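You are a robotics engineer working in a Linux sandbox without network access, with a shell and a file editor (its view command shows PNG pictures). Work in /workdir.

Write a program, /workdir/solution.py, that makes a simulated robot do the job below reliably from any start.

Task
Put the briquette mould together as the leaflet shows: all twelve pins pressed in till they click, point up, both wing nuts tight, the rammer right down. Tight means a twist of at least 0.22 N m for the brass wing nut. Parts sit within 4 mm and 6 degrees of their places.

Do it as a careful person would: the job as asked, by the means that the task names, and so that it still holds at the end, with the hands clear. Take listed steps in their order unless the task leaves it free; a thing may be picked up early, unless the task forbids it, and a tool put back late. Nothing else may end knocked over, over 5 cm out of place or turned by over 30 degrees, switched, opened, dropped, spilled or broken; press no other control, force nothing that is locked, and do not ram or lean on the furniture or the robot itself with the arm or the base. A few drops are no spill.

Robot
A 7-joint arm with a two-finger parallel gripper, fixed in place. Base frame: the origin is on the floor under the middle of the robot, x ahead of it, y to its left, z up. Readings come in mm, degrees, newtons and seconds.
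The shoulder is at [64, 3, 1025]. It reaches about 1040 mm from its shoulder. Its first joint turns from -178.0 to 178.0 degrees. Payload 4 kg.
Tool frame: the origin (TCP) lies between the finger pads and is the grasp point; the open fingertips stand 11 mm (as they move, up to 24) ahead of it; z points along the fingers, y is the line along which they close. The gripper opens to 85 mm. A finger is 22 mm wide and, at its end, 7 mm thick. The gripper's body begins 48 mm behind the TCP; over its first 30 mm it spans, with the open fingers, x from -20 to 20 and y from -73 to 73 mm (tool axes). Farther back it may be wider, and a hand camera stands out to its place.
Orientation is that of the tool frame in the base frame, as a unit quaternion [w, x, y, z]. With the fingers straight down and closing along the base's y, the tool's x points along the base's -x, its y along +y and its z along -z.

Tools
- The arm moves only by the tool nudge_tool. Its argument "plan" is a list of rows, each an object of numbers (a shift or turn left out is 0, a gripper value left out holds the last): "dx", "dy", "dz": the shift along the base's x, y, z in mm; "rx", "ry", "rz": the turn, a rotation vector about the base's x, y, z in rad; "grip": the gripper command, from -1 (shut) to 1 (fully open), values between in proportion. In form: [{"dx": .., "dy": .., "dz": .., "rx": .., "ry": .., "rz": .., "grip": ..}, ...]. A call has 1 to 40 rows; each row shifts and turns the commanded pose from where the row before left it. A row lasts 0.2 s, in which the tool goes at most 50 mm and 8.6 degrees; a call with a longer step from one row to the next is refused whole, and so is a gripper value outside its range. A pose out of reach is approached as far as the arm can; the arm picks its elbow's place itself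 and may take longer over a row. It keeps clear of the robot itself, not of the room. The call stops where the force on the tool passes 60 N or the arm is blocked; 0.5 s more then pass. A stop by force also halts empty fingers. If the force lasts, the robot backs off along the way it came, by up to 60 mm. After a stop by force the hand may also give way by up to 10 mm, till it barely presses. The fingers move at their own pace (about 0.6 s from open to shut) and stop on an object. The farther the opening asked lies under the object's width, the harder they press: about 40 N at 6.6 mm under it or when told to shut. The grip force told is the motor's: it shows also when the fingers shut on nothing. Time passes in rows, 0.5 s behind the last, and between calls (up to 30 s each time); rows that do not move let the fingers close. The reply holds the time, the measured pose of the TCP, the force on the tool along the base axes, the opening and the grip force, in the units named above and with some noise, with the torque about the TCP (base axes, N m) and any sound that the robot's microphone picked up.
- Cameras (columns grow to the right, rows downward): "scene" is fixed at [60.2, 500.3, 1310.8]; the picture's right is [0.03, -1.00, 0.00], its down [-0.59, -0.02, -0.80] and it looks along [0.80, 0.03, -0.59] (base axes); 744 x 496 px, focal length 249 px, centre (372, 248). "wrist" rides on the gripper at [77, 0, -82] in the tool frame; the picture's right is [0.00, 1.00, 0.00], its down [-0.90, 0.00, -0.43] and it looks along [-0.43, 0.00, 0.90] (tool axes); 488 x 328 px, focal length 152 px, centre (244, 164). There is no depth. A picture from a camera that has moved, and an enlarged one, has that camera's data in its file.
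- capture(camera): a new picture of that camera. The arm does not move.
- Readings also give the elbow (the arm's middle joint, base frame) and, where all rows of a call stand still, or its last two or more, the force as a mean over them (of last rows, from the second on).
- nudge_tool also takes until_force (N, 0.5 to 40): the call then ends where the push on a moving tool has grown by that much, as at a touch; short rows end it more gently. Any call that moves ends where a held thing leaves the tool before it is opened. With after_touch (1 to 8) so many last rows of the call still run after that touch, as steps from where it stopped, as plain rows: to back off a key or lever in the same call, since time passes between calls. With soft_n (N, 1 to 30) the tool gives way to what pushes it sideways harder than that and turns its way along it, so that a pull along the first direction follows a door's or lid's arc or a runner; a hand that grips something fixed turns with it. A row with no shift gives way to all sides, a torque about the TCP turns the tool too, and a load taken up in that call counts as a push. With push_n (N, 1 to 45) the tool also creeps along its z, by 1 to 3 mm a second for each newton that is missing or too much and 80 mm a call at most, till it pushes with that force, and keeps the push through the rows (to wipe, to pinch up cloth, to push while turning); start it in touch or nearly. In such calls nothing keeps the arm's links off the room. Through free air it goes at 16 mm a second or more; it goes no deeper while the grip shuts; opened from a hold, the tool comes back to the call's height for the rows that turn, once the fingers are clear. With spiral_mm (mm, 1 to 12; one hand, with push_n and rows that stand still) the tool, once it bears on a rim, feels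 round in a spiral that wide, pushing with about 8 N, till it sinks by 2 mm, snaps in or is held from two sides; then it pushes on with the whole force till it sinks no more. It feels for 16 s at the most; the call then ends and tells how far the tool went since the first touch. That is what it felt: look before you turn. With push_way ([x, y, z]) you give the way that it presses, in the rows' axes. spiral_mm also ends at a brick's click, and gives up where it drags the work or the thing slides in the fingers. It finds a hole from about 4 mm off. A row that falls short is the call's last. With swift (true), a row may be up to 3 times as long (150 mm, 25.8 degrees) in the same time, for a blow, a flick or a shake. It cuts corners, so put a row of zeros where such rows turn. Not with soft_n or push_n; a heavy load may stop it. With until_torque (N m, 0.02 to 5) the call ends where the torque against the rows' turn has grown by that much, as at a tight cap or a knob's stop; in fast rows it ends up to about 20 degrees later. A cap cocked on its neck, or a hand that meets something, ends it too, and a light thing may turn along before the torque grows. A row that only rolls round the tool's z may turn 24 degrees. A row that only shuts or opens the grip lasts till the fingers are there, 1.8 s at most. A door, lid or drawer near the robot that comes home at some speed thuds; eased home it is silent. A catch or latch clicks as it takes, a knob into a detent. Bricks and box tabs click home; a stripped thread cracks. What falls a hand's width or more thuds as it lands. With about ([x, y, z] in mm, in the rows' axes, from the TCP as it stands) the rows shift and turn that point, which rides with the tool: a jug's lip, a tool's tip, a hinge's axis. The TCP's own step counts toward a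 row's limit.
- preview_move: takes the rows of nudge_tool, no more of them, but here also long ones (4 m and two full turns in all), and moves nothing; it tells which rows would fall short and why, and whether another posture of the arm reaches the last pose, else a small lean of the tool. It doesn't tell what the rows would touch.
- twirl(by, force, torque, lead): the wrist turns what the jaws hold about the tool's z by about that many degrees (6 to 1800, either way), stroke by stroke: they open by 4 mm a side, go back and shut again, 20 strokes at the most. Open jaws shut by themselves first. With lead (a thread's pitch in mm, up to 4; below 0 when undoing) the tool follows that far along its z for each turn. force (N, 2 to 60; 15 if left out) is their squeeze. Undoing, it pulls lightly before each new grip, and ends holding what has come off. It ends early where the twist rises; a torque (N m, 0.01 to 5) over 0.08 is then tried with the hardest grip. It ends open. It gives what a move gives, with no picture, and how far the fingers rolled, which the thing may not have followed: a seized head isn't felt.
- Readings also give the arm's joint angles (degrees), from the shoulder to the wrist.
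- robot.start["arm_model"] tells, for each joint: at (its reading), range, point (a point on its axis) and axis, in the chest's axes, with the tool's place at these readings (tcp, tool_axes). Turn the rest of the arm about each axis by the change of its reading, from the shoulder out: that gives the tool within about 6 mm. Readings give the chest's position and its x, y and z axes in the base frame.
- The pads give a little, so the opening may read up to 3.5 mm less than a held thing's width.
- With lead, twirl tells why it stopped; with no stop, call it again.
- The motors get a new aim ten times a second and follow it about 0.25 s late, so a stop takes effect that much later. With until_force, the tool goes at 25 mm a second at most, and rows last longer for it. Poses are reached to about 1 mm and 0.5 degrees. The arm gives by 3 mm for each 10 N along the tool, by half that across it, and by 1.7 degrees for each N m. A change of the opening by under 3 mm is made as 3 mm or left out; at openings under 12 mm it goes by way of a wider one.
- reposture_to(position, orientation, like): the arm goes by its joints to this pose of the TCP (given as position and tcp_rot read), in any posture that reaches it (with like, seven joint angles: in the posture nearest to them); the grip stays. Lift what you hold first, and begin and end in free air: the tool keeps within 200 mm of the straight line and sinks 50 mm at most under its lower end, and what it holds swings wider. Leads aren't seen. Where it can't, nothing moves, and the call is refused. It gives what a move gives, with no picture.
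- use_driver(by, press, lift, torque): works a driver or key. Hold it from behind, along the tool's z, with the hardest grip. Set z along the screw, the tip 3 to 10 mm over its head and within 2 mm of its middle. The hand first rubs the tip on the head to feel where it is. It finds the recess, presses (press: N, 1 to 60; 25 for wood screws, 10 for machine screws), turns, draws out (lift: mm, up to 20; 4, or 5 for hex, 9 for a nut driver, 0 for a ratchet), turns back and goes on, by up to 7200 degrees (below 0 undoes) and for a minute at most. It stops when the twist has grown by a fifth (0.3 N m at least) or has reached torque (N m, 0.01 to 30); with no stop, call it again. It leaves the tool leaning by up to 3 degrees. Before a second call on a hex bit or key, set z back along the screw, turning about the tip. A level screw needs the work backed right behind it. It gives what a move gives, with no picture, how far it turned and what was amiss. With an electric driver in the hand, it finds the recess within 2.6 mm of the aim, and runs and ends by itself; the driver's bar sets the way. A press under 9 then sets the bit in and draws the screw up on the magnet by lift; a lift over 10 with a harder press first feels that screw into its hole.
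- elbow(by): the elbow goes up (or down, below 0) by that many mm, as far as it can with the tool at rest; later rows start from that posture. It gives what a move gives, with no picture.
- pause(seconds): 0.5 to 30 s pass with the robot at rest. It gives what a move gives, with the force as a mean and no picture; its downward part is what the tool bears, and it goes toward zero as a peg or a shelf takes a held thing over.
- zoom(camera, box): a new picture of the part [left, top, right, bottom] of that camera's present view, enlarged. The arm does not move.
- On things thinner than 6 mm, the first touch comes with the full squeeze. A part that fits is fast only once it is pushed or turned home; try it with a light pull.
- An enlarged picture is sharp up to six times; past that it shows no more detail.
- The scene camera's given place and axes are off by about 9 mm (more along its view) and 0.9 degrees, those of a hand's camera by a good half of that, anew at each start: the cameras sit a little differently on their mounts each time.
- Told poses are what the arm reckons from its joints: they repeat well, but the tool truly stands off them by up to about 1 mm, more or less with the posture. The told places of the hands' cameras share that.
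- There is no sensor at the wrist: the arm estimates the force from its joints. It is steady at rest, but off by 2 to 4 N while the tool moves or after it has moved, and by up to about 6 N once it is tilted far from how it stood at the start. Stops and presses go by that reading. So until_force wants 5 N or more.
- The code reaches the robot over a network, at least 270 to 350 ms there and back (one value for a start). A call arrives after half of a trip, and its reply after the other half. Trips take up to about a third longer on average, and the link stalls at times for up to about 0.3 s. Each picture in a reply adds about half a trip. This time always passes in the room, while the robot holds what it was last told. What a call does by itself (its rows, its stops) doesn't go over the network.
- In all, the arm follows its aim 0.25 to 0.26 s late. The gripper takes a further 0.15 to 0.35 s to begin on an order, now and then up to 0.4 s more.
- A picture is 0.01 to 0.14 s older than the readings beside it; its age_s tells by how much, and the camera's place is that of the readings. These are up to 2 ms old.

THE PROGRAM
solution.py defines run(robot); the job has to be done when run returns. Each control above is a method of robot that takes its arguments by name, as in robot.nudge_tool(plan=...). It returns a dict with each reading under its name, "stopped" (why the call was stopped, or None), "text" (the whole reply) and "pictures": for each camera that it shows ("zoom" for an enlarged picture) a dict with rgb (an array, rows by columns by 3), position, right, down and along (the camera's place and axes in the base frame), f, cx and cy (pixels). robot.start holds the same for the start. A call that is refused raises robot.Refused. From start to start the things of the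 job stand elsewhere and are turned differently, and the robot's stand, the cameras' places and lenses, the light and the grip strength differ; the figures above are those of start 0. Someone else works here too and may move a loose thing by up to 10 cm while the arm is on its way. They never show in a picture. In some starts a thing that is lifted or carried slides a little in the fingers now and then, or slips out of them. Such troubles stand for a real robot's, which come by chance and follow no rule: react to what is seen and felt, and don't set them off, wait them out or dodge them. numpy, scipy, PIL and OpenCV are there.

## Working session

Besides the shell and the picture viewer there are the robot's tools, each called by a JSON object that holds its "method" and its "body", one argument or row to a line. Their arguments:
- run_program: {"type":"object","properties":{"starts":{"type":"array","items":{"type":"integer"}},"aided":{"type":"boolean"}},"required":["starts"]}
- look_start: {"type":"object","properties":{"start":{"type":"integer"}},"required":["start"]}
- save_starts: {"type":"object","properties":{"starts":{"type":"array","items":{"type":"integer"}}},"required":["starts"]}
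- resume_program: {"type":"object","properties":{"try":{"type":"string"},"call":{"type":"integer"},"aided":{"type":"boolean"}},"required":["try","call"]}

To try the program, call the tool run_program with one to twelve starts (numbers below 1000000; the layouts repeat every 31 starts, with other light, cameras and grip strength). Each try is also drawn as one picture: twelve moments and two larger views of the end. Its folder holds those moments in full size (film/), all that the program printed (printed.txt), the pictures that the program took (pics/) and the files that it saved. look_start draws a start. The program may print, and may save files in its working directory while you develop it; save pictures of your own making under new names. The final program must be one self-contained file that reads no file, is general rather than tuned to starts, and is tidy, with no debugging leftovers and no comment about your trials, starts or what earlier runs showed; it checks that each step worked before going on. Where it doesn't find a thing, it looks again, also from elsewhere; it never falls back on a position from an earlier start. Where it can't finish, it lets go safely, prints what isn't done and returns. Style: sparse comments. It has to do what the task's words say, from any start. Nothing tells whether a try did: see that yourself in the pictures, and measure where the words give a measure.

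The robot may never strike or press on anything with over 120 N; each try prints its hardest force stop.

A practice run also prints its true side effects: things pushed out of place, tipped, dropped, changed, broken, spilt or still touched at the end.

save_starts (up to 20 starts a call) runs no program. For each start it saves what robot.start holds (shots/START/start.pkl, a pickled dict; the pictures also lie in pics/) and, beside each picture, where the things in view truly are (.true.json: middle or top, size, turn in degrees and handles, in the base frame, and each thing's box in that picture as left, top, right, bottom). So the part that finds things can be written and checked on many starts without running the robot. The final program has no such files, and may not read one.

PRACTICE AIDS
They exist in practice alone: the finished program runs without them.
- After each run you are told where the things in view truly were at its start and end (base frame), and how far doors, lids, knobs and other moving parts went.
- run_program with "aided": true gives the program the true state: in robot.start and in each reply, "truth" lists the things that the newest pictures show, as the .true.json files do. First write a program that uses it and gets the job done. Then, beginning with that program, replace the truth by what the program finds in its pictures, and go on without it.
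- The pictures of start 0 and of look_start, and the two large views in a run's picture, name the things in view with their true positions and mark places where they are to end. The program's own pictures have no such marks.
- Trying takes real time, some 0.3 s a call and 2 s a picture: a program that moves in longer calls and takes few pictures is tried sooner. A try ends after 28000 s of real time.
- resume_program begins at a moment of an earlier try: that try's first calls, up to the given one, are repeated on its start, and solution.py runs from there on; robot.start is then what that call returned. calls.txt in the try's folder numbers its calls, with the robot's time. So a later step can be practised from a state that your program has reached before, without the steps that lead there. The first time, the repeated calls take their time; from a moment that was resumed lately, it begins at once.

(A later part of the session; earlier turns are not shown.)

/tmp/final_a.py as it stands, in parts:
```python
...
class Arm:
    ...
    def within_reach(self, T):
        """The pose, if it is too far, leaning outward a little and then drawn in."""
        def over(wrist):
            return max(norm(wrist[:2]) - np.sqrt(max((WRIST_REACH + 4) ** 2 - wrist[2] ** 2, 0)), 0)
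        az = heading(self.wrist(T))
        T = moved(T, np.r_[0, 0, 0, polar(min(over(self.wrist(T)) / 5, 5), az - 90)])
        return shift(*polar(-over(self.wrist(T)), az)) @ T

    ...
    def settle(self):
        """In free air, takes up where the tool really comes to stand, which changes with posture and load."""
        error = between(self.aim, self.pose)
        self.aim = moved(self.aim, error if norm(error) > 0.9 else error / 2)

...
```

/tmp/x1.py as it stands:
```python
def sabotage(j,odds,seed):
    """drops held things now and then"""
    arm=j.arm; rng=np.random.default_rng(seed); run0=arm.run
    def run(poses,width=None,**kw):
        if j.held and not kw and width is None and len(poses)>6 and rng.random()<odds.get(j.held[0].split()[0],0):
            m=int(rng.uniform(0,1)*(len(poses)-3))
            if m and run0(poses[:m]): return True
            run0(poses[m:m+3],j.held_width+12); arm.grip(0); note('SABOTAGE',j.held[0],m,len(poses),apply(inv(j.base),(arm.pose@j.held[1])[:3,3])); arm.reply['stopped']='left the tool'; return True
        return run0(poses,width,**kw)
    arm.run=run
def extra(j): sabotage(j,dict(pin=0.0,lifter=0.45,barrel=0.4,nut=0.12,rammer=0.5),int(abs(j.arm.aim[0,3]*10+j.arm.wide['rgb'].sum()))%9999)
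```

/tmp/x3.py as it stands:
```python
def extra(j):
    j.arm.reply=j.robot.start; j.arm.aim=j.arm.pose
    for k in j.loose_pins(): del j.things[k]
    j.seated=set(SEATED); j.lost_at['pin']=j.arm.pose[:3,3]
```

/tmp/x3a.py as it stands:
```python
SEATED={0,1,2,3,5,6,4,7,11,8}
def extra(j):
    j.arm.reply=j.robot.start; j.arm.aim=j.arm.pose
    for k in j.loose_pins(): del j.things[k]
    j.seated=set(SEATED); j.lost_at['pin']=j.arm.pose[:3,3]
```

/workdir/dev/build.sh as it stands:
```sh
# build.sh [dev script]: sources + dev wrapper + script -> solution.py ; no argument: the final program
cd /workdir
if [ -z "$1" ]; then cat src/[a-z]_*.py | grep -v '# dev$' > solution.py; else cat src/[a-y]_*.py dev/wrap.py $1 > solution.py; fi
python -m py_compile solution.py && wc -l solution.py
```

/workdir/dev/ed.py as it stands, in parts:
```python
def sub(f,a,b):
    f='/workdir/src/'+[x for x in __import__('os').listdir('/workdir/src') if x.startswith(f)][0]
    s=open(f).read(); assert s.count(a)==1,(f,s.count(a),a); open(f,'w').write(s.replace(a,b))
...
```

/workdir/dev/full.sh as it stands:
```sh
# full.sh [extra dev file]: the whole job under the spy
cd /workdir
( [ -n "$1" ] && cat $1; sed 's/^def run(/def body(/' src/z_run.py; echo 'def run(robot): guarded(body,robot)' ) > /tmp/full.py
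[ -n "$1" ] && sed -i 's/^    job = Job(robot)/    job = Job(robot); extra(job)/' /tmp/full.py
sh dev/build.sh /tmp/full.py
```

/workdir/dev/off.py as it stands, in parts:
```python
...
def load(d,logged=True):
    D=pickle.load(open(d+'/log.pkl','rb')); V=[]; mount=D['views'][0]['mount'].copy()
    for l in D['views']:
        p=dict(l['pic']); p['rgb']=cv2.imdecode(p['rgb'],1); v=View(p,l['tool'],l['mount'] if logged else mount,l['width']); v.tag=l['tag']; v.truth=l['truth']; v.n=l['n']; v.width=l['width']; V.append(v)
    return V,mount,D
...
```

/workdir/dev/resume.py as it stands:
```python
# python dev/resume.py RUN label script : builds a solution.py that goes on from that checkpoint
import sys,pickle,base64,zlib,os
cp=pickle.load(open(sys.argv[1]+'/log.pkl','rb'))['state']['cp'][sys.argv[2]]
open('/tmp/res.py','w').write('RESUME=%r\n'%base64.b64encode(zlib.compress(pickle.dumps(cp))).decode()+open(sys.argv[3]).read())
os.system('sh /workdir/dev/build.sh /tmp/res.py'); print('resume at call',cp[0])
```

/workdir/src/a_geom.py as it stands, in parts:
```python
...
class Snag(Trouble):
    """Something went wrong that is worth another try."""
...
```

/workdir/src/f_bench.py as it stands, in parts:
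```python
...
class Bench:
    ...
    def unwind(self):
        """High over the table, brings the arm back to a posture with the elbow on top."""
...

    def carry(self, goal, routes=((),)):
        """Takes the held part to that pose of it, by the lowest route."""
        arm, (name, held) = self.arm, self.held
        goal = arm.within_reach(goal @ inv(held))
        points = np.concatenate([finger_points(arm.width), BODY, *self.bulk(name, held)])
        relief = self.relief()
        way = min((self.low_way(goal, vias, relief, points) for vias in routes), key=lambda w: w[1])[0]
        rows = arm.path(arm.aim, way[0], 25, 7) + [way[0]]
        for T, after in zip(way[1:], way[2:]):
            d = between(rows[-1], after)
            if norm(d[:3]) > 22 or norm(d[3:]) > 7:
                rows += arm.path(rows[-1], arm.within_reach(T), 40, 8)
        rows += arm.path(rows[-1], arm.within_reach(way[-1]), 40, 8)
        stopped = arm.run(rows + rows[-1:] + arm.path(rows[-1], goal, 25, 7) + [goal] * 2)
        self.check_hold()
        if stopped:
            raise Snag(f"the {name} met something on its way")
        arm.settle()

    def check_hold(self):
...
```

```bash
cd /workdir; cut -c1-220 runs/034_start37/notes.txt | grep -v "\] base" | head -60; (echo 'SEATED={0,1,2,3,5,6,4,7,11,8}'; cat /tmp/x3.py) > /tmp/x3a.py; cat /tmp/x3a.py /tmp/body_4_7.py > /tmp/again.py; python dev/resume.py runs/032_start41 3 /tmp/again.py
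```

```text
[46 387] measure pin False [(0.09, array([-13., -37.,   6.]), 90)] []
[58 412] measure pin True [(0.27, array([-300.,   45.,   22.]), 0)] []
[64 425] measure pin False [(0.21, array([-13., -37.,   6.]), 90)] []
[64 425] right pin pin 0 4 None
[64 425] right pin pin 0 4 None
[64 425] shove pin 0 -0.52 (array([-74.8, -26.3,  29. ]), 15, array([-21.7, -54.1,  29. ]))
[74 459] measure pin False [(0.07, array([ 19., -45.,   6.]), 90)] []
[74 459] right pin pin 0 348 (60, np.float64(-6.5), 0, array([164.,  85., -20.]))
[76 476] check pin 0 [ 0.2 -0.1  0.   0.   0.   0.1] 0.6
[78 480] take pin 0 [ 0.1  0.5 -0.3 -0.  -0.   0.1] tilt 60.0 width 12.0 11.7 [0.0, -1.2, 0.2] []
[80 491] SNAG the pin 0 met something on its way
[89 522] unwound 480 [32.6, 24.0, 1.0, 75.7, -0.4, 80.5, 0.6]
[91 526] pin pin 0 [ 0.1 -1.5  0. ] 29.58 0.27 tilt 0
[105 553] measure pin False [(0.24, array([142.,  17., -14.]), 90)] []
[107 559] pin pin 1 [-0.3 -0.1 -0. ] 0.16 0.94 tilt 0
[114 576] in 10 4.69  [0.9, 1.2, 0.4]
[115 577] push snap [ 0.3  0.7 -0.1  0.3 -0.5 -0.2] [ 15.3 -37.4  65.3] [0.8, 1.8, 1.2]
[116 579] push  [ 0.3  0.4 -0.1  0.4 -0.4 -0.2] [ 15.5 -37.6  65.3] [0.6, 1.7, 1.1]
[124 594] measure pin False [(0.35, array([141.,  16., -14.]), 90)] []
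[124 594] right pin pin 0 844 (24, np.float64(-6.7), 0, array([164.,  85., -20.]))
[126 612] check pin 0 [ 0.1  0.1  0.  -0.   0.   0.1] 0.78
[128 617] take pin 0 [ 0.4  0.8  0.6 -0.1  0.1  0.1] tilt 24.0 width 12.0 11.7 [1.1, 1.6, 1.9] []
[129 618] DROP pin 0 [536.7 284.4 796.4] stopped in row 4: the held thing left the tool; the commanded pose is now the measured one []
[129 618] SNAG the pin 0 slipped from the fingers
[144 650] measure pin False [(0.27, array([137.,  16., -14.]), 90)] []
[150 664] measure pin False [(0.27, array([138.,  15., -14.]), 90)] []
[150 664] right pin pin 0 838 (24, np.float64(-6.6), 0, array([164.,  85., -20.]))
[152 682] check pin 0 [-0.   0.1  0.  -0.   0.   0. ] 0.78
[154 687] take pin 0 [-0.1  0.3  0.1 -0.2 -0.4 -0.2] tilt 24.0 width 12.0 11.7 [0.2, 1.1, 1.8] []
[159 707] set pin 0 1.77 11.7 []
[164 730] unwound 480 [30.6, 23.8, -1.1, 76.1, 0.5, 79.9, -0.6]
[166 733] pin pin 0 [ 0.3  0.3 -0. ] 0.1 0.95 tilt 0
[173 749] in 9 2.46 snap [2.1, 2.3, -4.9]
[174 751] push  [ 0.5  0.2 -0.1  0.4 -0.3 -0.1] [-15.4 -37.3  67. ] [2.9, 3.3, -0.9]
[176 754] == checkpoint 4
[184 768] locate lifter [545.9 204.5 746.5] y45.0 l0.0 [547.1 204.4 746.8] y42.7 l0.0 0.83 []
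[184 768] grasp [-0.  74.3 42.6] 0.0 0.0
[186 771] check lifter [-0.1  0.1 -0.   0.   0.  -0. ] 0.84
[188 776] take lifter [ 0.1 -0.6 -0.2  0.  -0.1  0.1] tilt 0.0 width 15 15.9 [0.5, 2.3, -0.1] []
[190 778] held lifter [ 0.  -0.2  0.1  0.7  0.1 -0.1] 0.84 [546.8 204.5 768.9] y42.7 l0.7 []
[192 784] held lifter [-1.2  0.7 -6.9 -1.7 -0.5  2.2] 0.68 [429.6 389.5 849.2] y137.0 l1.9 []
[195 790] slip on lifter 10 0.37 [0.2, 1.2, 1.3] []
[201 804] seat lifter [-0.4 -0.2  1.2 -0.   0.  -0.2] 0.63 []
[201 804] == checkpoint 5
[201 804] == checkpoint 6
2363 solution.py
resume at call 32
```

{"method": "resume_program", "body": {
  "try": "032_start41",
  "call": 182,
  "aided": false
}}

```text
start 41: the program ran to its end; ended at 697 s after 128 calls; force stops 0; side effects: none; picture: runs/035_start41/film.png
truly, at the start (base frame, mm): briquette lifter middle [689.0, 202.0, 767.0], turned -45.0 degrees; mould barrel middle [918.0, 187.0, 784.0], turned -36.0 degrees; coal rammer middle [455.0, 641.0, 805.0], turned -171.0 degrees; core pin middle [286.0, 527.0, 789.0], turned -45.0 degrees; core pin middle [317.0, 496.0, 789.0], turned -45.0 degrees; core pin middle [348.0, 465.0, 789.0], turned -45.0 degrees; core pin middle [380.0, 434.0, 789.0], turned -45.0 degrees; core pin middle [322.0, 562.0, 789.0], turned -45.0 degrees; core pin middle [353.0, 531.0, 789.0], turned -45.0 degrees; core pin middle [384.0, 500.0, 789.0], turned -45.0 degrees; core pin middle [415.0, 469.0, 789.0], turned -45.0 degrees; core pin middle [357.0, 598.0, 789.0], turned -45.0 degrees; core pin middle [388.0, 567.0, 789.0], turned -45.0 degrees; core pin middle [419.0, 535.0, 789.0], turned -45.0 degrees; core pin middle [450.0, 504.0, 789.0], turned -45.0 degrees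; brass wing nut middle [691.0, 17.0, 743.0], turned 161.0 degrees
truly, at the end (base frame, mm): briquette lifter middle [537.0, 354.0, 787.0], turned -45.0 degrees; mould barrel middle [918.0, 187.0, 784.0], turned -36.0 degrees; coal rammer middle [455.0, 641.0, 805.0], turned -171.0 degrees; core pin middle [551.0, 320.0, 793.0], turned -49.0 degrees; core pin middle [551.0, 388.0, 793.0], turned -42.0 degrees; core pin middle [522.0, 354.0, 794.0], turned -44.0 degrees; core pin middle [552.0, 354.0, 793.0], turned -45.0 degrees; core pin middle [504.0, 340.0, 794.0], turned -24.0 degrees; core pin middle [523.0, 387.0, 794.0], turned -48.0 degrees; core pin middle [537.0, 339.0, 794.0], turned -46.0 degrees; core pin middle [537.0, 369.0, 794.0], turned -45.0 degrees; core pin middle [523.0, 320.0, 794.0], turned -41.0 degrees; core pin middle [504.0, 368.0, 794.0], turned -41.0 degrees; core pin middle [571.0, 340.0, 793.0], turned -39.0 degrees; core pin middle [571.0, 367.0, 794.0], turned -55.0 degrees; brass wing nut middle [691.0, 17.0, 743.0], turned 161.0 degrees
The mould is assembled.
```

```bash
cd /workdir; cut -c1-220 runs/035_start41/notes.txt | grep -v "\] base" | head -40; python - <<'EOF'
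import pickle,numpy as np
np.set_printoptions(precision=1,suppress=True,linewidth=200)
L=pickle.load(open('runs/034_start37/log.pkl','rb'))
for n,name,kw,r in L['calls']:
    if 75<=n<=90:
        print(n,name,len(kw.get('plan',[])),r['position'],r['joint angles'],r['stopped'],r['gripper_width'],'|',r['text'][:260].replace('\n',' ') if n in(80,81,82,83,84) else '')
EOF
```

```text
[46 409] measure pin False [(0.21, array([-112.,   -4.,  -13.]), 91)] []
[52 423] measure pin True [(-0.05, array([16.,  5., -0.]), 19), (-0.05, array([-10., -10.,   4.]), 16), (-0.19, array([ 12., -10.,  40.]), 16)] []
[64 450] measure pin True [(0.23, array([-300.,   45.,   22.]), 0)] []
[66 454] pin pin 1 [-0.4 -0.4  0. ] 0.23 0.98 tilt 0
[73 471] in 10 3.55  [-2.6, 1.0, -0.3]
[74 473] push snap [ 0.4  1.4 -0.2  0.1 -0.6 -0.4] [ 15.  -37.5  64.5] [-1.7, 1.2, -0.3]
[75 474] push  [ 0.7  0.8 -0.1  0.2 -0.3 -0.3] [ 15.6 -37.8  63.5] [-2.5, 0.2, -2.8]
[83 489] measure pin False [(0.27, array([-112.,   -4.,  -15.]), 90)] []
[83 489] right pin pin 0 0 None
[83 489] right pin pin 0 0 None
[83 489] shove pin 0 0.2 (array([-126.3,  -63.1,    8.6]), 30, array([-124.5,   16.9,    8.6]))
[93 527] measure pin False [(0.25, array([-108.,   66.,  -15.]), 90)] []
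[93 527] right pin pin 0 382 None
[93 527] right pin pin 0 382 (0, np.float64(-7.5), 90, array([-184.,  154.,  -15.]))
[95 541] check pin 0 [ 0.1 -0.  -0.   0.  -0.   0.1] 0.74
[97 546] take pin 0 [-0.1  0.7  0.6  0.1  0.  -0. ] tilt 0.0 width 12.0 11.6 [-1.2, 0.5, 0.9] []
[101 557] set pin 0 -0.1 11.6 []
[109 572] measure pin False [(0.39, array([-150.,  131.,  -15.]), 90)] []
[109 572] right pin pin 0 1164 (24, np.float64(-6.6), 0, array([-149.,  100.,  -21.]))
[111 590] check pin 0 [-0.   0.  -0.  -0.  -0.   0.1] 0.91
[113 595] take pin 0 [ 0.  -0.2  1.1 -0.1 -0.2 -0.1] tilt 24.0 width 12.0 11.6 [-1.6, 1.0, 0.3] []
[118 612] set pin 0 1.02 11.6 []
[122 625] unwound 480 [51.1, 23.8, 0.3, 76.1, -0.2, 80.0, 0.3]
[124 628] pin pin 0 [-0.3 -0.2 -0. ] 0.09 0.98 tilt 0
[131 642] in 9 2.05 snap [1.8, 0.6, -5.0]
[132 644] push  [ 1.4  0.3 -0.   0.4 -0.5  0.2] [-15.1 -37.2  66.1] [-0.4, 2.1, -1.8]
[134 647] == checkpoint 4
[142 660] locate lifter [688.6 201.4 746.1] y135.0 l0.0 [689.4 202.3 746.4] y135.2 l0.0 0.89 []
[142 660] grasp [ 0.  74.3 38.6] -165.0 0.0
[144 665] check lifter [-0.   0.2 -0.  -0.   0.  -0.2] 0.51
[146 670] take lifter [-0.5 -0.6 -0.4  0.  -0.   0.1] tilt 0.0 width 15 16.0 [-2.4, -0.2, -1.2] []
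[148 671] held lifter [-0.3  0.7 -1.1  0.   0.4  0.3] 0.67 [689.1 203.1 766.3] y135.3 l0.7 []
[150 678] held lifter [-0.1 -0.3  0.2 -0.1  0.2  0.1] 0.69 [536.5 354.1 856.5] y135.3 l0.1 []
[153 684] slip on lifter 10 0.6 [-1.0, 0.8, -2.1] []
[159 694] seat lifter [ 0.4  0.2  1.  -0.   0.  -0.1] 0.62 []
[159 694] == checkpoint 5
[159 694] == checkpoint 6
75 nudge_tool 29 [364.8, 358.5, 807.1] [62.9, 61.8, -31.3, 105.3, -96.9, -88.9, 13.4] None 20.7 | Traceback (most recent call last):
  File "<stdin>", line 6, in <module>
KeyError: 'position'
```

```bash
cd /workdir; python - <<'EOF'
import pickle,numpy as np
np.set_printoptions(precision=1,suppress=True,linewidth=200)
L=pickle.load(open('runs/034_start37/log.pkl','rb'))
for n,name,kw,r in L['calls']:
    if 75<=n<=90 and 'position' in r:
        print(n,name,len(kw.get('plan',[])),r['position'],r['joint angles'],r['stopped'],r['gripper_width'],r['force'],'|',r['text'][:420].replace('\n',' ') if n in(80,81,82,83,84) else '')
EOF
```

```text
75 nudge_tool 29 [364.8, 358.5, 807.1] [62.9, 61.8, -31.3, 105.3, -96.9, -88.9, 13.4] None 20.7 [2.0, -1.0, 1.1] | 
77 nudge_tool 8 [393.4, 350.2, 788.6] [60.4, 63.4, -29.0, 106.0, -92.9, -86.2, 12.9] None 20.7 [-0.4, -1.2, -0.1] | 
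78 nudge_tool 2 [393.3, 350.2, 788.8] [60.4, 63.4, -29.0, 106.0, -92.9, -86.2, 12.9] None 11.7 [0.0, -1.2, 0.2] | 
79 nudge_tool 4 [393.8, 349.7, 811.0] [59.9, 60.4, -29.6, 106.8, -94.2, -86.4, 14.9] None 11.7 [1.6, -0.9, -2.7] | 
80 nudge_tool 40 [529.6, 344.5, 881.7] [9.6, 82.1, -106.2, 67.9, -91.5, -108.4, 175.2] None 11.7 [0.1, 1.1, 0.5] | time_s: 491.1 position: [529.6, 344.5, 881.7] tcp_rot: [0.003, 0.799, 0.602, -0.003] force: [0.1, 1.1, 0.5] moment: [-0.24, 0.23, 0.02] gripper_width: 11.7 finger_force: 36.6 joint angles: [9.6, 82.1, -106.2, 67.9, -91.5, -108.4, 175.2] elbow: [472.0, 56.0, 1088.0] out of reach, approached as far as the arm can: row 40 (row 40: joint 7 at its end (1 is at the shoulder); short by 7.0 mm and 4.0 degrees) joints allow a
81 nudge_tool 11 [535.1, 343.5, 858.0] [9.7, 86.3, -109.1, 68.9, -86.4, -109.5, 175.3] None 11.7 [-0.4, 0.4, -0.6] | time_s: 492.8 position: [535.1, 343.5, 858.0] tcp_rot: [0.003, 0.8, 0.6, -0.002] force: [-0.4, 0.4, -0.6] moment: [-0.24, -0.28, -0.04] gripper_width: 11.7 finger_force: 37.4 joint angles: [9.7, 86.3, -109.1, 68.9, -86.4, -109.5, 175.3] elbow: [476.0, 57.1, 1057.8] out of reach, approached as far as the arm can: row 4 (row 4: joint 7 at its end (1 is at the shoulder); short by 17.0 mm and 0.0 degrees) joints allow a 
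82 nudge_tool 40 [535.7, 342.6, 833.4] [7.9, 84.5, -100.8, 70.3, -91.5, -102.4, 175.0] stopped in row 9: the force on the tool changed by as much as was asked; the commanded pose now lies on the row's line, as far along as the tool got 11.7 [-0.5, 1.2, 1.4] | time_s: 495.4 position: [535.7, 342.6, 833.4] tcp_rot: [0.003, 0.8, 0.6, -0.002] force: [-0.5, 1.2, 1.4] moment: [-0.28, 0.03, -0.15] gripper_width: 11.7 finger_force: 36.4 joint angles: [7.9, 84.5, -100.8, 70.3, -91.5, -102.4, 175.0] elbow: [476.1, 45.1, 1071.0] joints allow a turn about the tool's z of: [350.0, 0.0] chest position: [0.0, 0.1, 1024.8] chest axes: [[1.0, 0.0, 0.0], [0.0, 1.0, 0.0], [0.0, 0.0, 1.0]] s
83 nudge_tool 2 [535.8, 342.6, 833.4] [7.9, 84.5, -100.8, 70.3, -91.5, -102.4, 175.0] None 20.7 [-0.4, 1.6, 1.1] | time_s: 497.1 position: [535.8, 342.6, 833.4] tcp_rot: [0.003, 0.8, 0.6, -0.002] force: [-0.4, 1.6, 1.1] mean force: [-0.42, 1.48, 1.2] moment: [-0.26, 0.01, -0.16] gripper_width: 20.7 finger_force: 0.1 joint angles: [7.9, 84.5, -100.8, 70.3, -91.5, -102.4, 175.0] elbow: [476.1, 45.1, 1071.0] joints allow a turn about the tool's z of: [350.0, 0.0] chest position: [0.0, 0.1, 1024.8] chest axes: [[1.0, 0.0, 0.0], [0.0,
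84 nudge_tool 4 [535.6, 342.8, 867.9] [9.2, 83.8, -106.6, 68.2, -89.6, -108.0, 175.1] None 20.7 [0.6, 1.4, -1.4] | time_s: 499.5 position: [535.6, 342.8, 867.9] tcp_rot: [0.003, 0.802, 0.597, -0.002] force: [0.6, 1.4, -1.4] moment: [-0.42, 0.11, -0.09] gripper_width: 20.7 finger_force: 0.0 joint angles: [9.2, 83.8, -106.6, 68.2, -89.6, -108.0, 175.1] elbow: [473.9, 54.1, 1076.0] joints allow a turn about the tool's z of: [350.0, 0.0] chest position: [0.0, 0.1, 1024.8] chest axes: [[1.0, 0.0, 0.0], [0.0, 1.0, 0.0], [0.0, 0.0, 1.0]
85 nudge_tool 3 [535.5, 341.6, 868.0] [9.1, 83.8, -106.6, 68.4, -89.6, -108.0, 175.1] None 20.7 [0.7, 3.3, -1.6] | 
86 nudge_tool 5 [535.4, 340.8, 882.6] [9.3, 82.8, -107.5, 67.5, -90.0, -109.3, 175.4] None 20.7 [0.9, 1.6, 0.1] | 
87 nudge_tool 11 [519.5, 288.4, 891.8] [-18.4, 89.2, -112.9, 102.7, -90.1, -83.1, 162.4] None 25.5 [0.8, 2.8, 1.2] | 
88 nudge_tool 5 [519.3, 287.9, 1046.6] [-15.2, 74.3, -122.9, 88.5, -102.9, -92.7, 165.7] None 25.5 [-0.4, 2.4, -1.1] | 
89 reposture_to 0 [467.3, 255.6, 1047.0] [32.6, 24.0, 1.0, 75.7, -0.4, 80.5, 0.6] None 25.5 [1.3, 2.2, -0.7] | 
90 nudge_tool 13 [518.8, 287.1, 891.9] [1.3, 34.0, -25.3, 103.9, -20.8, 27.6, 63.9] None 25.5 [1.3, 3.2, 0.8] | 
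```

```bash
cd /workdir; cat dev/ed.py; cat dev/skip.sh; python - <<'EOF'
exec(open('/workdir/dev/ed.py').read())
sub('f_','''    def carry(self, goal, routes=((),)):
        """Takes the held part to that pose of it, by the lowest route."""
        arm, (name, held) = self.arm, self.held
        goal = arm.within_reach(goal @ inv(held))
''','''    def carry(self, goal, routes=((),)):
        """Takes the held part to that pose of it, in another posture if a joint comes to its end."""
        stopped = self.go_low(goal, routes)
        if stopped and not self.arm.reply["stopped"]:
            self.unwind()
            self.check_hold()
            stopped = self.go_low(goal, routes)
        if stopped:
            raise Snag(f"the {self.held[0]} met something on its way")
        self.arm.settle()

    def go_low(self, goal, routes):
        """Takes the held part there by the lowest of the routes. True if it was stopped."""
        arm, (name, held) = self.arm, self.held
        goal = arm.within_reach(goal @ inv(held))
''')
sub('f_','''        self.check_hold()
        if stopped:
            raise Snag(f"the {name} met something on its way")
        arm.settle()
''','''        self.check_hold()
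        return stopped
''')
EOF
sed -n '/def carry/,/def check_hold/p' src/f_bench.py
```

```text
def sub(f,a,b):
    f='/workdir/src/'+[x for x in __import__('os').listdir('/workdir/src') if x.startswith(f)][0]
    s=open(f).read(); assert s.count(a)==1,(f,s.count(a),a); open(f,'w').write(s.replace(a,b))
def cut(f,a,z,b):
    """replaces from a up to (not including) z"""
    f='/workdir/src/'+[x for x in __import__('os').listdir('/workdir/src') if x.startswith(f)][0]
    s=open(f).read(); assert s.count(a)==1,(f,s.count(a),a); i=s.index(a); k=s.index(z,i+1) if z else len(s); open(f,'w').write(s[:i]+b+s[k:])
# skip.sh extra "k,k,..": the job under the spy without those steps
cd /workdir; sh dev/full.sh $1
sed -i "s/^    for k, (what, step) in enumerate(steps):/&\n        if k in ($2,): continue/" solution.py; python -m py_compile solution.py
    def carry(self, goal, routes=((),)):
        """Takes the held part to that pose of it, in another posture if a joint comes to its end."""
        stopped = self.go_low(goal, routes)
        if stopped and not self.arm.reply["stopped"]:
            self.unwind()
            self.check_hold()
            stopped = self.go_low(goal, routes)
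        if stopped:
            raise Snag(f"the {self.held[0]} met something on its way")
        self.arm.settle()

    def go_low(self, goal, routes):
        """Takes the held part there by the lowest of the routes. True if it was stopped."""
        arm, (name, held) = self.arm, self.held
        goal = arm.within_reach(goal @ inv(held))
        points = np.concatenate([finger_points(arm.width), BODY, *self.bulk(name, held)])
        relief = self.relief()
        way = min((self.low_way(goal, vias, relief, points) for vias in routes), key=lambda w: w[1])[0]
        rows = arm.path(arm.aim, way[0], 25, 7) + [way[0]]
        for T, after in zip(way[1:], way[2:]):
            d = between(rows[-1], after)
            if norm(d[:3]) > 22 or norm(d[3:]) > 7:
                rows += arm.path(rows[-1], arm.within_reach(T), 40, 8)
        rows += arm.path(rows[-1], arm.within_reach(way[-1]), 40, 8)
        stopped = arm.run(rows + rows[-1:] + arm.path(rows[-1], goal, 25, 7) + [goal] * 2)
        self.check_hold()
        return stopped

    def check_hold(self):
```

```bash
cd /workdir; sed 's/dict(pin=0.0,lifter=0.45,barrel=0.4,nut=0.12,rammer=0.5)/dict(pin=0.22)/' /tmp/x1.py > /tmp/x4.py; tail -1 /tmp/x4.py; sh dev/skip.sh /tmp/x4.py 5,6,7,8,9,10,11,12,13,14; tail -25 solution.py | head -14
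```

```text
def extra(j): sabotage(j,dict(pin=0.22),int(abs(j.arm.aim[0,3]*10+j.arm.wide['rgb'].sum()))%9999)
2377 solution.py
             ("put the lifter over the pins", job.fit_lifter),
             ("check the pins", job.check_pins),
             ("find the wing nuts", job.find_nuts),
             ("put the barrel on", job.fit_barrel),
             ("put on the first wing nut", lambda: job.fit_nut("nut 0", STUD_AT)),
             ("put on the second wing nut", lambda: job.fit_nut("nut 1", -STUD_AT)),
             ("tighten the second wing nut", lambda: job.tighten("nut 1", -STUD_AT)),
             ("tighten the first wing nut", lambda: job.tighten("nut 0", STUD_AT)),
             ("check the second wing nut", lambda: job.tighten("nut 1", -STUD_AT)),
             ("push the rammer right down", job.fit_rammer)]
    for k, (what, step) in enumerate(steps):
        if k in (5,6,7,8,9,10,11,12,13,14,): continue
        try:
            job.attempt(step)
```

{"method": "run_program", "body": {
  "starts": [62,64,66,68,70,72,74,76],
  "aided": true
}}

```text
start 62: the program ran to its end; ended at 2609 s after 1222 calls; force stops 0; side effects: none; picture: runs/036_start62/film.png
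truly, at the start (base frame, mm): briquette lifter middle [725.0, 237.0, 767.0], turned -45.0 degrees; mould barrel middle [924.0, 194.0, 784.0], turned -51.0 degrees; coal rammer middle [517.0, 704.0, 805.0], turned -73.0 degrees; core pin middle [322.0, 562.0, 789.0], turned -45.0 degrees; core pin middle [353.0, 531.0, 789.0], turned -45.0 degrees; core pin middle [384.0, 500.0, 789.0], turned -45.0 degrees; core pin middle [415.0, 469.0, 789.0], turned -45.0 degrees; core pin middle [357.0, 598.0, 789.0], turned -45.0 degrees; core pin middle [388.0, 566.0, 789.0], turned -45.0 degrees; core pin middle [419.0, 535.0, 789.0], turned -45.0 degrees; core pin middle [450.0, 504.0, 789.0], turned -45.0 degrees; core pin middle [392.0, 633.0, 789.0], turned -45.0 degrees; core pin middle [424.0, 602.0, 789.0], turned -45.0 degrees; core pin middle [455.0, 571.0, 789.0], turned -45.0 degrees; core pin middle [486.0, 540.0, 789.0], turned -45.0 degrees; brass wing nut middle [751.0, 35.0, 746.0], turned 120.0 degrees
truly, at the end (base frame, mm): briquette lifter middle [725.0, 237.0, 767.0], turned -45.0 degrees; mould barrel middle [924.0, 194.0, 784.0], turned -51.0 degrees; coal rammer middle [517.0, 704.0, 805.0], turned -73.0 degrees; core pin middle [587.0, 423.0, 793.0], turned -43.0 degrees; core pin middle [559.0, 355.0, 794.0], turned -37.0 degrees; core pin middle [573.0, 404.0, 793.0], turned -45.0 degrees; core pin middle [751.0, 602.0, 741.0], turned -135.0 degrees; core pin middle [559.0, 423.0, 794.0], turned -48.0 degrees; core pin middle [539.0, 403.0, 793.0], turned 57.0 degrees; core pin middle [558.0, 389.0, 794.0], turned -45.0 degrees; core pin middle [588.0, 389.0, 793.0], turned -45.0 degrees; core pin middle [587.0, 355.0, 793.0], turned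 5.0 degrees; core pin middle [607.0, 375.0, 794.0], turned -127.0 degrees; core pin middle [607.0, 403.0, 793.0], turned 12.0 degrees; core pin middle [573.0, 374.0, 794.0], turned -45.0 degrees; brass wing nut middle [751.0, 35.0, 746.0], turned 120.0 degrees
Could not press in the pins: a pin is missing or out of the fingers' reach.
Not done: press in the pins; put the lifter over the pins; check the pins; find the wing nuts; put the barrel on; put on the first wing nut; put on the second wing nut; tighten the second wing nut; tighten the first wing nut; check the second wing nut; push the rammer right down.

start 64: the program ran to its end; ended at 395 s after 180 calls; force stops 0; side effects: none; picture: runs/036_start64/film.png
truly, at the start (base frame, mm): briquette lifter middle [654.0, 237.0, 767.0], turned -45.0 degrees; mould barrel middle [848.0, 248.0, 784.0], turned -45.0 degrees; coal rammer middle [443.0, 639.0, 805.0], turned -110.0 degrees; core pin middle [251.0, 562.0, 789.0], turned -45.0 degrees; core pin middle [282.0, 531.0, 789.0], turned -45.0 degrees; core pin middle [313.0, 500.0, 789.0], turned -45.0 degrees; core pin middle [344.0, 469.0, 789.0], turned -45.0 degrees; core pin middle [286.0, 598.0, 789.0], turned -45.0 degrees; core pin middle [317.0, 567.0, 789.0], turned -45.0 degrees; core pin middle [348.0, 535.0, 789.0], turned -45.0 degrees; core pin middle [380.0, 504.0, 789.0], turned -45.0 degrees; core pin middle [321.0, 633.0, 789.0], turned -45.0 degrees; core pin middle [353.0, 602.0, 789.0], turned -45.0 degrees; core pin middle [384.0, 571.0, 789.0], turned -45.0 degrees; core pin middle [415.0, 540.0, 789.0], turned -45.0 degrees; brass wing nut middle [733.0, 89.0, 755.0], turned 106.0 degrees
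truly, at the end (base frame, mm): briquette lifter middle [654.0, 237.0, 767.0], turned -45.0 degrees; mould barrel middle [848.0, 248.0, 784.0], turned -45.0 degrees; coal rammer middle [443.0, 639.0, 805.0], turned -110.0 degrees; core pin middle [516.0, 355.0, 794.0], turned -48.0 degrees; core pin middle [516.0, 423.0, 794.0], turned -43.0 degrees; core pin middle [487.0, 389.0, 794.0], turned -44.0 degrees; core pin middle [517.0, 389.0, 794.0], turned -45.0 degrees; core pin middle [488.0, 356.0, 794.0], turned -42.0 degrees; core pin middle [488.0, 423.0, 794.0], turned -47.0 degrees; core pin middle [536.0, 403.0, 793.0], turned -47.0 degrees; core pin middle [502.0, 404.0, 793.0], turned -45.0 degrees; core pin middle [468.0, 375.0, 794.0], turned -49.0 degrees; core pin middle [468.0, 403.0, 794.0], turned -42.0 degrees; core pin middle [536.0, 375.0, 794.0], turned -42.0 degrees; core pin middle [502.0, 374.0, 794.0], turned -45.0 degrees; brass wing nut middle [734.0, 87.0, 755.0], turned 106.0 degrees
The mould is assembled.

start 66: the program ran to its end; ended at 787 s after 352 calls; force stops 0; side effects: none; picture: runs/036_start66/film.png
truly, at the start (base frame, mm): briquette lifter middle [548.0, 272.0, 767.0], turned -45.0 degrees; mould barrel middle [807.0, 235.0, 784.0], turned -60.0 degrees; coal rammer middle [333.0, 678.0, 805.0], turned -63.0 degrees; core pin middle [145.0, 598.0, 789.0], turned -45.0 degrees; core pin middle [176.0, 566.0, 789.0], turned -45.0 degrees; core pin middle [207.0, 535.0, 789.0], turned -45.0 degrees; core pin middle [238.0, 504.0, 789.0], turned -45.0 degrees; core pin middle [180.0, 633.0, 789.0], turned -45.0 degrees; core pin middle [211.0, 602.0, 789.0], turned -45.0 degrees; core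 pin middle [242.0, 571.0, 789.0], turned -45.0 degrees; core pin middle [273.0, 540.0, 789.0], turned -45.0 degrees; core pin middle [215.0, 668.0, 789.0], turned -45.0 degrees; core pin middle [247.0, 637.0, 789.0], turned -45.0 degrees; core pin middle [278.0, 606.0, 789.0], turned -45.0 degrees; core pin middle [309.0, 575.0, 789.0], turned -45.0 degrees; brass wing nut middle [566.0, 68.0, 743.0], turned 102.0 degrees
truly, at the end (base frame, mm): briquette lifter middle [548.0, 272.0, 767.0], turned -45.0 degrees; mould barrel middle [807.0, 235.0, 784.0], turned -60.0 degrees; coal rammer middle [333.0, 678.0, 805.0], turned -63.0 degrees; core pin middle [410.0, 391.0, 793.0], turned -48.0 degrees; core pin middle [410.0, 458.0, 794.0], turned -42.0 degrees; core pin middle [381.0, 424.0, 794.0], turned -45.0 degrees; core pin middle [411.0, 424.0, 794.0], turned -45.0 degrees; core pin middle [362.0, 438.0, 793.0], turned -42.0 degrees; core pin middle [382.0, 458.0, 793.0], turned -48.0 degrees; core pin middle [430.0, 438.0, 793.0], turned -48.0 degrees; core pin middle [396.0, 439.0, 794.0], turned -45.0 degrees; core pin middle [382.0, 391.0, 794.0], turned -41.0 degrees; core pin middle [362.0, 411.0, 794.0], turned -78.0 degrees; core pin middle [429.0, 411.0, 793.0], turned -43.0 degrees; core pin middle [396.0, 409.0, 794.0], turned -45.0 degrees; brass wing nut middle [566.0, 68.0, 743.0], turned 102.0 degrees
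The mould is assembled.

start 68: the program ran to its end; ended at 456 s after 229 calls; force stops 0; side effects: none; picture: runs/036_start68/film.png
truly, at the start (base frame, mm): briquette lifter middle [548.0, 205.0, 767.0], turned -138.0 degrees; mould barrel middle [791.0, 230.0, 784.0], turned -146.0 degrees; coal rammer middle [389.0, 659.0, 805.0], turned -9.0 degrees; core pin middle [180.0, 562.0, 789.0], turned -45.0 degrees; core pin middle [211.0, 531.0, 789.0], turned -45.0 degrees; core pin middle [242.0, 500.0, 789.0], turned -45.0 degrees; core pin middle [273.0, 469.0, 789.0], turned -45.0 degrees; core pin middle [215.0, 598.0, 789.0], turned -45.0 degrees; core pin middle [247.0, 566.0, 789.0], turned -45.0 degrees; core pin middle [278.0, 535.0, 789.0], turned -45.0 degrees; core pin middle [309.0, 504.0, 789.0], turned -45.0 degrees; core pin middle [251.0, 633.0, 789.0], turned -45.0 degrees; core pin middle [282.0, 602.0, 789.0], turned -45.0 degrees; core pin middle [313.0, 571.0, 789.0], turned -45.0 degrees; core pin middle [344.0, 540.0, 789.0], turned -45.0 degrees; brass wing nut middle [626.0, 83.0, 755.0], turned -157.0 degrees
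truly, at the end (base frame, mm): briquette lifter middle [548.0, 205.0, 767.0], turned -138.0 degrees; mould barrel middle [791.0, 230.0, 784.0], turned -146.0 degrees; coal rammer middle [389.0, 659.0, 805.0], turned -9.0 degrees; core pin middle [445.0, 355.0, 793.0], turned -62.0 degrees; core pin middle [445.0, 422.0, 794.0], turned -42.0 degrees; core pin middle [416.0, 389.0, 794.0], turned -44.0 degrees; core pin middle [446.0, 389.0, 794.0], turned -44.0 degrees; core pin middle [418.0, 356.0, 794.0], turned -41.0 degrees; core pin middle [417.0, 423.0, 793.0], turned -74.0 degrees; core pin middle [465.0, 403.0, 793.0], turned -46.0 degrees; core pin middle [431.0, 404.0, 794.0], turned -46.0 degrees; core pin middle [398.0, 375.0, 794.0], turned -48.0 degrees; core pin middle [398.0, 403.0, 794.0], turned -42.0 degrees; core pin middle [465.0, 375.0, 793.0], turned -42.0 degrees; core pin middle [431.0, 374.0, 794.0], turned -45.0 degrees; brass wing nut middle [623.0, 82.0, 755.0], turned -157.0 degrees
The mould is assembled.

start 70: the program ran to its end; ended at 395 s after 183 calls; force stops 0; side effects: none; picture: runs/036_start70/film.png
truly, at the start (base frame, mm): briquette lifter middle [738.0, 184.0, 767.0], turned 34.0 degrees; mould barrel middle [1020.0, 150.0, 784.0], turned -38.0 degrees; coal rammer middle [601.0, 626.0, 805.0], turned -96.0 degrees; core pin middle [357.0, 527.0, 789.0], turned -45.0 degrees; core pin middle [388.0, 496.0, 789.0], turned -45.0 degrees; core pin middle [419.0, 465.0, 789.0], turned -45.0 degrees; core pin middle [450.0, 434.0, 789.0], turned -45.0 degrees; core pin middle [392.0, 562.0, 789.0], turned -45.0 degrees; core pin middle [423.0, 531.0, 789.0], turned -45.0 degrees; core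 pin middle [454.0, 500.0, 789.0], turned -45.0 degrees; core pin middle [486.0, 469.0, 789.0], turned -45.0 degrees; core pin middle [428.0, 598.0, 789.0], turned -45.0 degrees; core pin middle [459.0, 567.0, 789.0], turned -45.0 degrees; core pin middle [490.0, 535.0, 789.0], turned -45.0 degrees; core pin middle [521.0, 504.0, 789.0], turned -45.0 degrees; brass wing nut middle [811.0, -12.0, 745.0], turned 112.0 degrees
truly, at the end (base frame, mm): briquette lifter middle [738.0, 184.0, 767.0], turned 34.0 degrees; coal rammer middle [602.0, 626.0, 805.0], turned -96.0 degrees; core pin middle [622.0, 320.0, 794.0], turned -47.0 degrees; core pin middle [641.0, 368.0, 794.0], turned -48.0 degrees; core pin middle [593.0, 354.0, 794.0], turned -45.0 degrees; core pin middle [623.0, 354.0, 794.0], turned -44.0 degrees; core pin middle [594.0, 320.0, 793.0], turned -42.0 degrees; core pin middle [642.0, 340.0, 793.0], turned -42.0 degrees; core pin middle [608.0, 339.0, 793.0], turned -45.0 degrees; core pin middle [608.0, 369.0, 794.0], turned -45.0 degrees; core pin middle [574.0, 340.0, 794.0], turned -81.0 degrees; core pin middle [574.0, 368.0, 793.0], turned -41.0 degrees; core pin middle [594.0, 387.0, 794.0], turned -48.0 degrees; core pin middle [622.0, 387.0, 794.0], turned -42.0 degrees; brass wing nut middle [810.0, -12.0, 745.0], turned 113.0 degrees; brass wing nut middle [927.0, 76.0, 755.0], turned 122.0 degrees
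The mould is assembled.

start 72: the program ran to its end; ended at 625 s after 297 calls; force stops 0; side effects: none; picture: runs/036_start72/film.png
truly, at the start (base frame, mm): briquette lifter middle [689.0, 202.0, 767.0], turned -45.0 degrees; mould barrel middle [918.0, 187.0, 784.0], turned -36.0 degrees; coal rammer middle [455.0, 641.0, 805.0], turned -171.0 degrees; core pin middle [286.0, 527.0, 789.0], turned -45.0 degrees; core pin middle [317.0, 496.0, 789.0], turned -45.0 degrees; core pin middle [348.0, 465.0, 789.0], turned -45.0 degrees; core pin middle [380.0, 434.0, 789.0], turned -45.0 degrees; core pin middle [322.0, 562.0, 789.0], turned -45.0 degrees; core pin middle [353.0, 531.0, 789.0], turned -45.0 degrees; core pin middle [384.0, 500.0, 789.0], turned -45.0 degrees; core pin middle [415.0, 469.0, 789.0], turned -45.0 degrees; core pin middle [357.0, 598.0, 789.0], turned -45.0 degrees; core pin middle [388.0, 567.0, 789.0], turned -45.0 degrees; core pin middle [419.0, 535.0, 789.0], turned -45.0 degrees; core pin middle [450.0, 504.0, 789.0], turned -45.0 degrees; brass wing nut middle [691.0, 17.0, 743.0], turned 161.0 degrees
truly, at the end (base frame, mm): briquette lifter middle [689.0, 202.0, 767.0], turned -45.0 degrees; mould barrel middle [918.0, 187.0, 784.0], turned -36.0 degrees; coal rammer middle [455.0, 641.0, 805.0], turned -171.0 degrees; core pin middle [551.0, 320.0, 793.0], turned -46.0 degrees; core pin middle [551.0, 388.0, 793.0], turned -43.0 degrees; core pin middle [523.0, 354.0, 794.0], turned -45.0 degrees; core pin middle [553.0, 354.0, 793.0], turned -45.0 degrees; core pin middle [524.0, 321.0, 794.0], turned -43.0 degrees; core pin middle [523.0, 387.0, 793.0], turned -46.0 degrees; core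 pin middle [537.0, 339.0, 794.0], turned -45.0 degrees; core pin middle [537.0, 369.0, 793.0], turned -45.0 degrees; core pin middle [505.0, 340.0, 794.0], turned -69.0 degrees; core pin middle [504.0, 368.0, 794.0], turned -43.0 degrees; core pin middle [571.0, 340.0, 793.0], turned -23.0 degrees; core pin middle [571.0, 368.0, 794.0], turned -67.0 degrees; brass wing nut middle [691.0, 17.0, 743.0], turned 161.0 degrees
The mould is assembled.

start 74: the program ran to its end; ended at 5125 s after 2352 calls; force stops 0; side effects: none; picture: runs/036_start74/film.png
truly, at the start (base frame, mm): briquette lifter middle [689.0, 273.0, 767.0], turned -45.0 degrees; mould barrel middle [888.0, 217.0, 784.0], turned -88.0 degrees; coal rammer middle [484.0, 670.0, 805.0], turned -54.0 degrees; core pin middle [286.0, 598.0, 789.0], turned -45.0 degrees; core pin middle [317.0, 567.0, 789.0], turned -45.0 degrees; core pin middle [348.0, 535.0, 789.0], turned -45.0 degrees; core pin middle [380.0, 504.0, 789.0], turned -45.0 degrees; core pin middle [321.0, 633.0, 789.0], turned -45.0 degrees; core pin middle [353.0, 602.0, 789.0], turned -45.0 degrees; core pin middle [384.0, 571.0, 789.0], turned -45.0 degrees; core pin middle [415.0, 540.0, 789.0], turned -45.0 degrees; core pin middle [357.0, 668.0, 789.0], turned -45.0 degrees; core pin middle [388.0, 637.0, 789.0], turned -45.0 degrees; core pin middle [419.0, 606.0, 789.0], turned -45.0 degrees; core pin middle [450.0, 575.0, 789.0], turned -45.0 degrees; brass wing nut middle [751.0, 129.0, 755.0], turned -55.0 degrees
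truly, at the end (base frame, mm): mould barrel middle [888.0, 217.0, 784.0], turned -88.0 degrees; coal rammer middle [484.0, 670.0, 805.0], turned -54.0 degrees; core pin middle [551.0, 458.0, 793.0], turned -44.0 degrees; core pin middle [504.0, 438.0, 793.0], turned -151.0 degrees; core pin middle [537.0, 439.0, 794.0], turned -45.0 degrees; core pin middle [552.0, 424.0, 794.0], turned -45.0 degrees; core pin middle [523.0, 458.0, 794.0], turned -46.0 degrees; core pin middle [459.0, 543.0, 753.0], turned 135.0 degrees; core pin middle [522.0, 425.0, 793.0], turned -45.0 degrees; core pin middle [654.0, 673.0, 741.0], turned -135.0 degrees; core pin middle [551.0, 391.0, 793.0], turned 3.0 degrees; core pin middle [571.0, 411.0, 793.0], turned -130.0 degrees; core pin middle [571.0, 439.0, 793.0], turned 4.0 degrees; core pin middle [537.0, 409.0, 793.0], turned -45.0 degrees; brass wing nut middle [752.0, 127.0, 755.0], turned -55.0 degrees; brass wing nut middle [816.0, 104.0, 755.0], turned 138.0 degrees
Could not press in the pins: a pin is missing or out of the fingers' reach.
Not done: press in the pins; put the lifter over the pins; check the pins; find the wing nuts; put the barrel on; put on the first wing nut; put on the second wing nut; tighten the second wing nut; tighten the first wing nut; check the second wing nut; push the rammer right down.

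start 76: the program ran to its end; ended at 524 s after 244 calls; force stops 0; side effects: none; picture: runs/036_start76/film.png
truly, at the start (base frame, mm): briquette lifter middle [544.0, 173.0, 767.0], turned -149.0 degrees; mould barrel middle [778.0, 247.0, 784.0], turned -45.0 degrees; coal rammer middle [402.0, 639.0, 805.0], turned 67.0 degrees; core pin middle [180.0, 562.0, 789.0], turned -45.0 degrees; core pin middle [211.0, 531.0, 789.0], turned -45.0 degrees; core pin middle [243.0, 500.0, 789.0], turned -45.0 degrees; core pin middle [274.0, 469.0, 789.0], turned -45.0 degrees; core pin middle [216.0, 598.0, 789.0], turned -45.0 degrees; core pin middle [247.0, 566.0, 789.0], turned -45.0 degrees; core pin middle [278.0, 535.0, 789.0], turned -45.0 degrees; core pin middle [309.0, 504.0, 789.0], turned -45.0 degrees; core pin middle [251.0, 633.0, 789.0], turned -45.0 degrees; core pin middle [282.0, 602.0, 789.0], turned -45.0 degrees; core pin middle [313.0, 571.0, 789.0], turned -45.0 degrees; core pin middle [344.0, 540.0, 789.0], turned -45.0 degrees; brass wing nut middle [731.0, 60.0, 755.0], turned -120.0 degrees
truly, at the end (base frame, mm): briquette lifter middle [544.0, 173.0, 767.0], turned -149.0 degrees; mould barrel middle [778.0, 247.0, 784.0], turned -45.0 degrees; coal rammer middle [402.0, 639.0, 805.0], turned 67.0 degrees; core pin middle [446.0, 355.0, 794.0], turned -46.0 degrees; core pin middle [445.0, 423.0, 793.0], turned -44.0 degrees; core pin middle [416.0, 389.0, 793.0], turned -45.0 degrees; core pin middle [446.0, 389.0, 794.0], turned -45.0 degrees; core pin middle [418.0, 356.0, 794.0], turned -43.0 degrees; core pin middle [418.0, 422.0, 794.0], turned -61.0 degrees; core pin middle [465.0, 403.0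, 794.0], turned -46.0 degrees; core pin middle [431.0, 404.0, 794.0], turned -46.0 degrees; core pin middle [398.0, 375.0, 794.0], turned -46.0 degrees; core pin middle [398.0, 403.0, 793.0], turned -44.0 degrees; core pin middle [465.0, 375.0, 793.0], turned -34.0 degrees; core pin middle [431.0, 374.0, 793.0], turned -45.0 degrees; briquette mould foot middle [431.0, 389.0, 803.0], turned -45.0 degrees
The mould is assembled.
```

```bash
cd /workdir; for s in 62 64 66 68 70 72 74 76; do echo "== $s"; grep -E "SABOTAGE|shove|SNAG|Trace|right pin|\] set " runs/036_start$s/notes.txt | grep -v "slipped" | cut -c1-170 | head -34; done
```

```text
== 62
[40 90] SABOTAGE pin 2 15 27 [-34.7  41.1  25.7]
[205 437] SABOTAGE pin 4 14 18 [-37.6 -36.9  27.6]
[370 774] SABOTAGE pin 8 17 27 [-5.4 53.3 15.8]
[433 908] right pin pin 0 510 None
[433 908] right pin pin 0 510 (6, np.float64(-7.0), 90, array([-153.,  172.,  -15.]))
[441 937] set pin 0 0.79 11.6 [([559.0, 587.0, 753.0], 140.0, 90)]
[533 1125] SABOTAGE pin 7 8 21 [-122.    36.4   15.7]
[780 1642] right pin pin 1 1554 (14, np.float64(-7.4), 0, array([-190.,   20.,   -5.]))
[788 1677] set pin 1 1.19 11.6 [([453.0, 539.0, 806.0], 57.0, 1)]
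[914 1950] right pin pin 0 1758 (42, np.float64(-7.4), 0, array([-190.,   21.,   -5.]))
[923 1988] set pin 0 1.0 11.6 [([453.0, 538.0, 806.0], -35.0, 1)]
[1221 2606] Traceback (most recent call last):
== 64
== 66
[40 90] SABOTAGE pin 2 8 27 [-133.    25.9   41.8]
[178 372] SABOTAGE pin 6 7 20 [-149.5  -24.4   11.2]
[224 468] right pin pin 0 1800 None
[224 468] right pin pin 0 1800 (6, np.float64(-8.0), 90, array([-418.,   27.,  -15.]))
[232 493] SABOTAGE pin 0 3 29 [-189.7   -4.4   99.5]
[253 535] right pin pin 0 1848 None
[253 535] right pin pin 0 1848 (30, np.float64(-6.8), 90, array([-418.,   27.,  -15.]))
[264 568] right pin pin 0 1792 (24, np.float64(-8.0), 0, array([-190.,   20.,   -5.]))
[272 600] set pin 0 6.1 12.1 [([275.0, 573.0, 806.0], 23.0, 178)]
[302 665] right pin pin 0 1888 (24, np.float64(-7.5), 0, array([-190.,   20.,   -5.]))
[310 696] set pin 0 1.9 11.5 [([276.0, 574.0, 806.0], -69.0, 1)]
[323 733] SABOTAGE pin 0 4 17 [-120.   -12.3   24.4]
== 68
[128 265] SABOTAGE pin 7 9 19 [-106.4   29.4   15.8]
[164 330] SABOTAGE pin 11 18 30 [ -4.5 -64.9  16.1]
== 70
== 72
[40 93] SABOTAGE pin 2 1 27 [-165.2  -47.8   53.6]
[113 244] SABOTAGE pin 0 3 20 [-106.8   49.1   16.2]
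[161 341] SABOTAGE pin 3 16 24 [47.2 47.9 25.1]
[246 521] SABOTAGE pin 9 0 24 [-286.    39.1   11.4]
[268 564] SABOTAGE pin 0 0 24 [-286.8   38.8   11.2]
== 74
[53 115] SABOTAGE pin 1 8 15 [-37.5  37.7  26.2]
[293 619] SABOTAGE pin 8 0 27 [-243.1  -44.9   10.3]
[352 742] SABOTAGE pin 0 6 27 [-167.7   10.4   10.9]
[429 906] SABOTAGE pin 0 11 23 [-29.3  47.3  24.1]
[489 1036] right pin pin 0 1326 None
[489 1036] right pin pin 0 1326 (6, np.float64(-5.6), 90, array([-410.,   17.,  -15.]))
[497 1067] set pin 0 -0.85 12.0 [([248.0, 685.0, 753.0], 165.0, 90)]
[551 1178] SABOTAGE pin 3 6 22 [-100.8   51.4   15.7]
[703 1502] SABOTAGE pin 7 8 21 [-123.    36.    16.2]
[970 2074] right pin pin 1 1898 (20, np.float64(-5.3), 0, array([-190.,   21.,   -5.]))
[978 2105] SABOTAGE pin 1 16 46 [-152.9   -1.7   24.2]
[1053 2266] right pin pin 1 0 None
[1053 2266] right pin pin 1 0 None
[1115 2408] right pin pin 0 1150 (48, np.float64(-6.4), 0, array([-234.,   21.,   -5.]))
[1124 2443] set pin 0 1.59 11.5 [([384.0, 604.0, 806.0], -150.0, 0)]
[1209 2620] right pin pin 1 0 None
[1209 2620] right pin pin 1 0 None
[1529 3314] shove pin 1 8.28 (array([-88. ,  83.8,   8.3]), 15, array([-127.1,   75.3,    8.3]))
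[1539 3342] right pin pin 1 0 None
[1539 3342] right pin pin 1 0 None
[1995 4337] shove pin 1 4.25 (array([-144.4,   90. ,    8.5]), 30, array([-125.1,   55. ,    8.5]))
[2005 4364] right pin pin 1 0 None
[2005 4364] right pin pin 1 0 None
[2351 5118] shove pin 1 inf False
[2351 5118] Traceback (most recent call last):
== 76
[116 253] SABOTAGE pin 3 9 24 [-54.7  49.7  16.1]
[168 362] SABOTAGE pin 7 0 19 [-241.3   -1.3   11.3]
```

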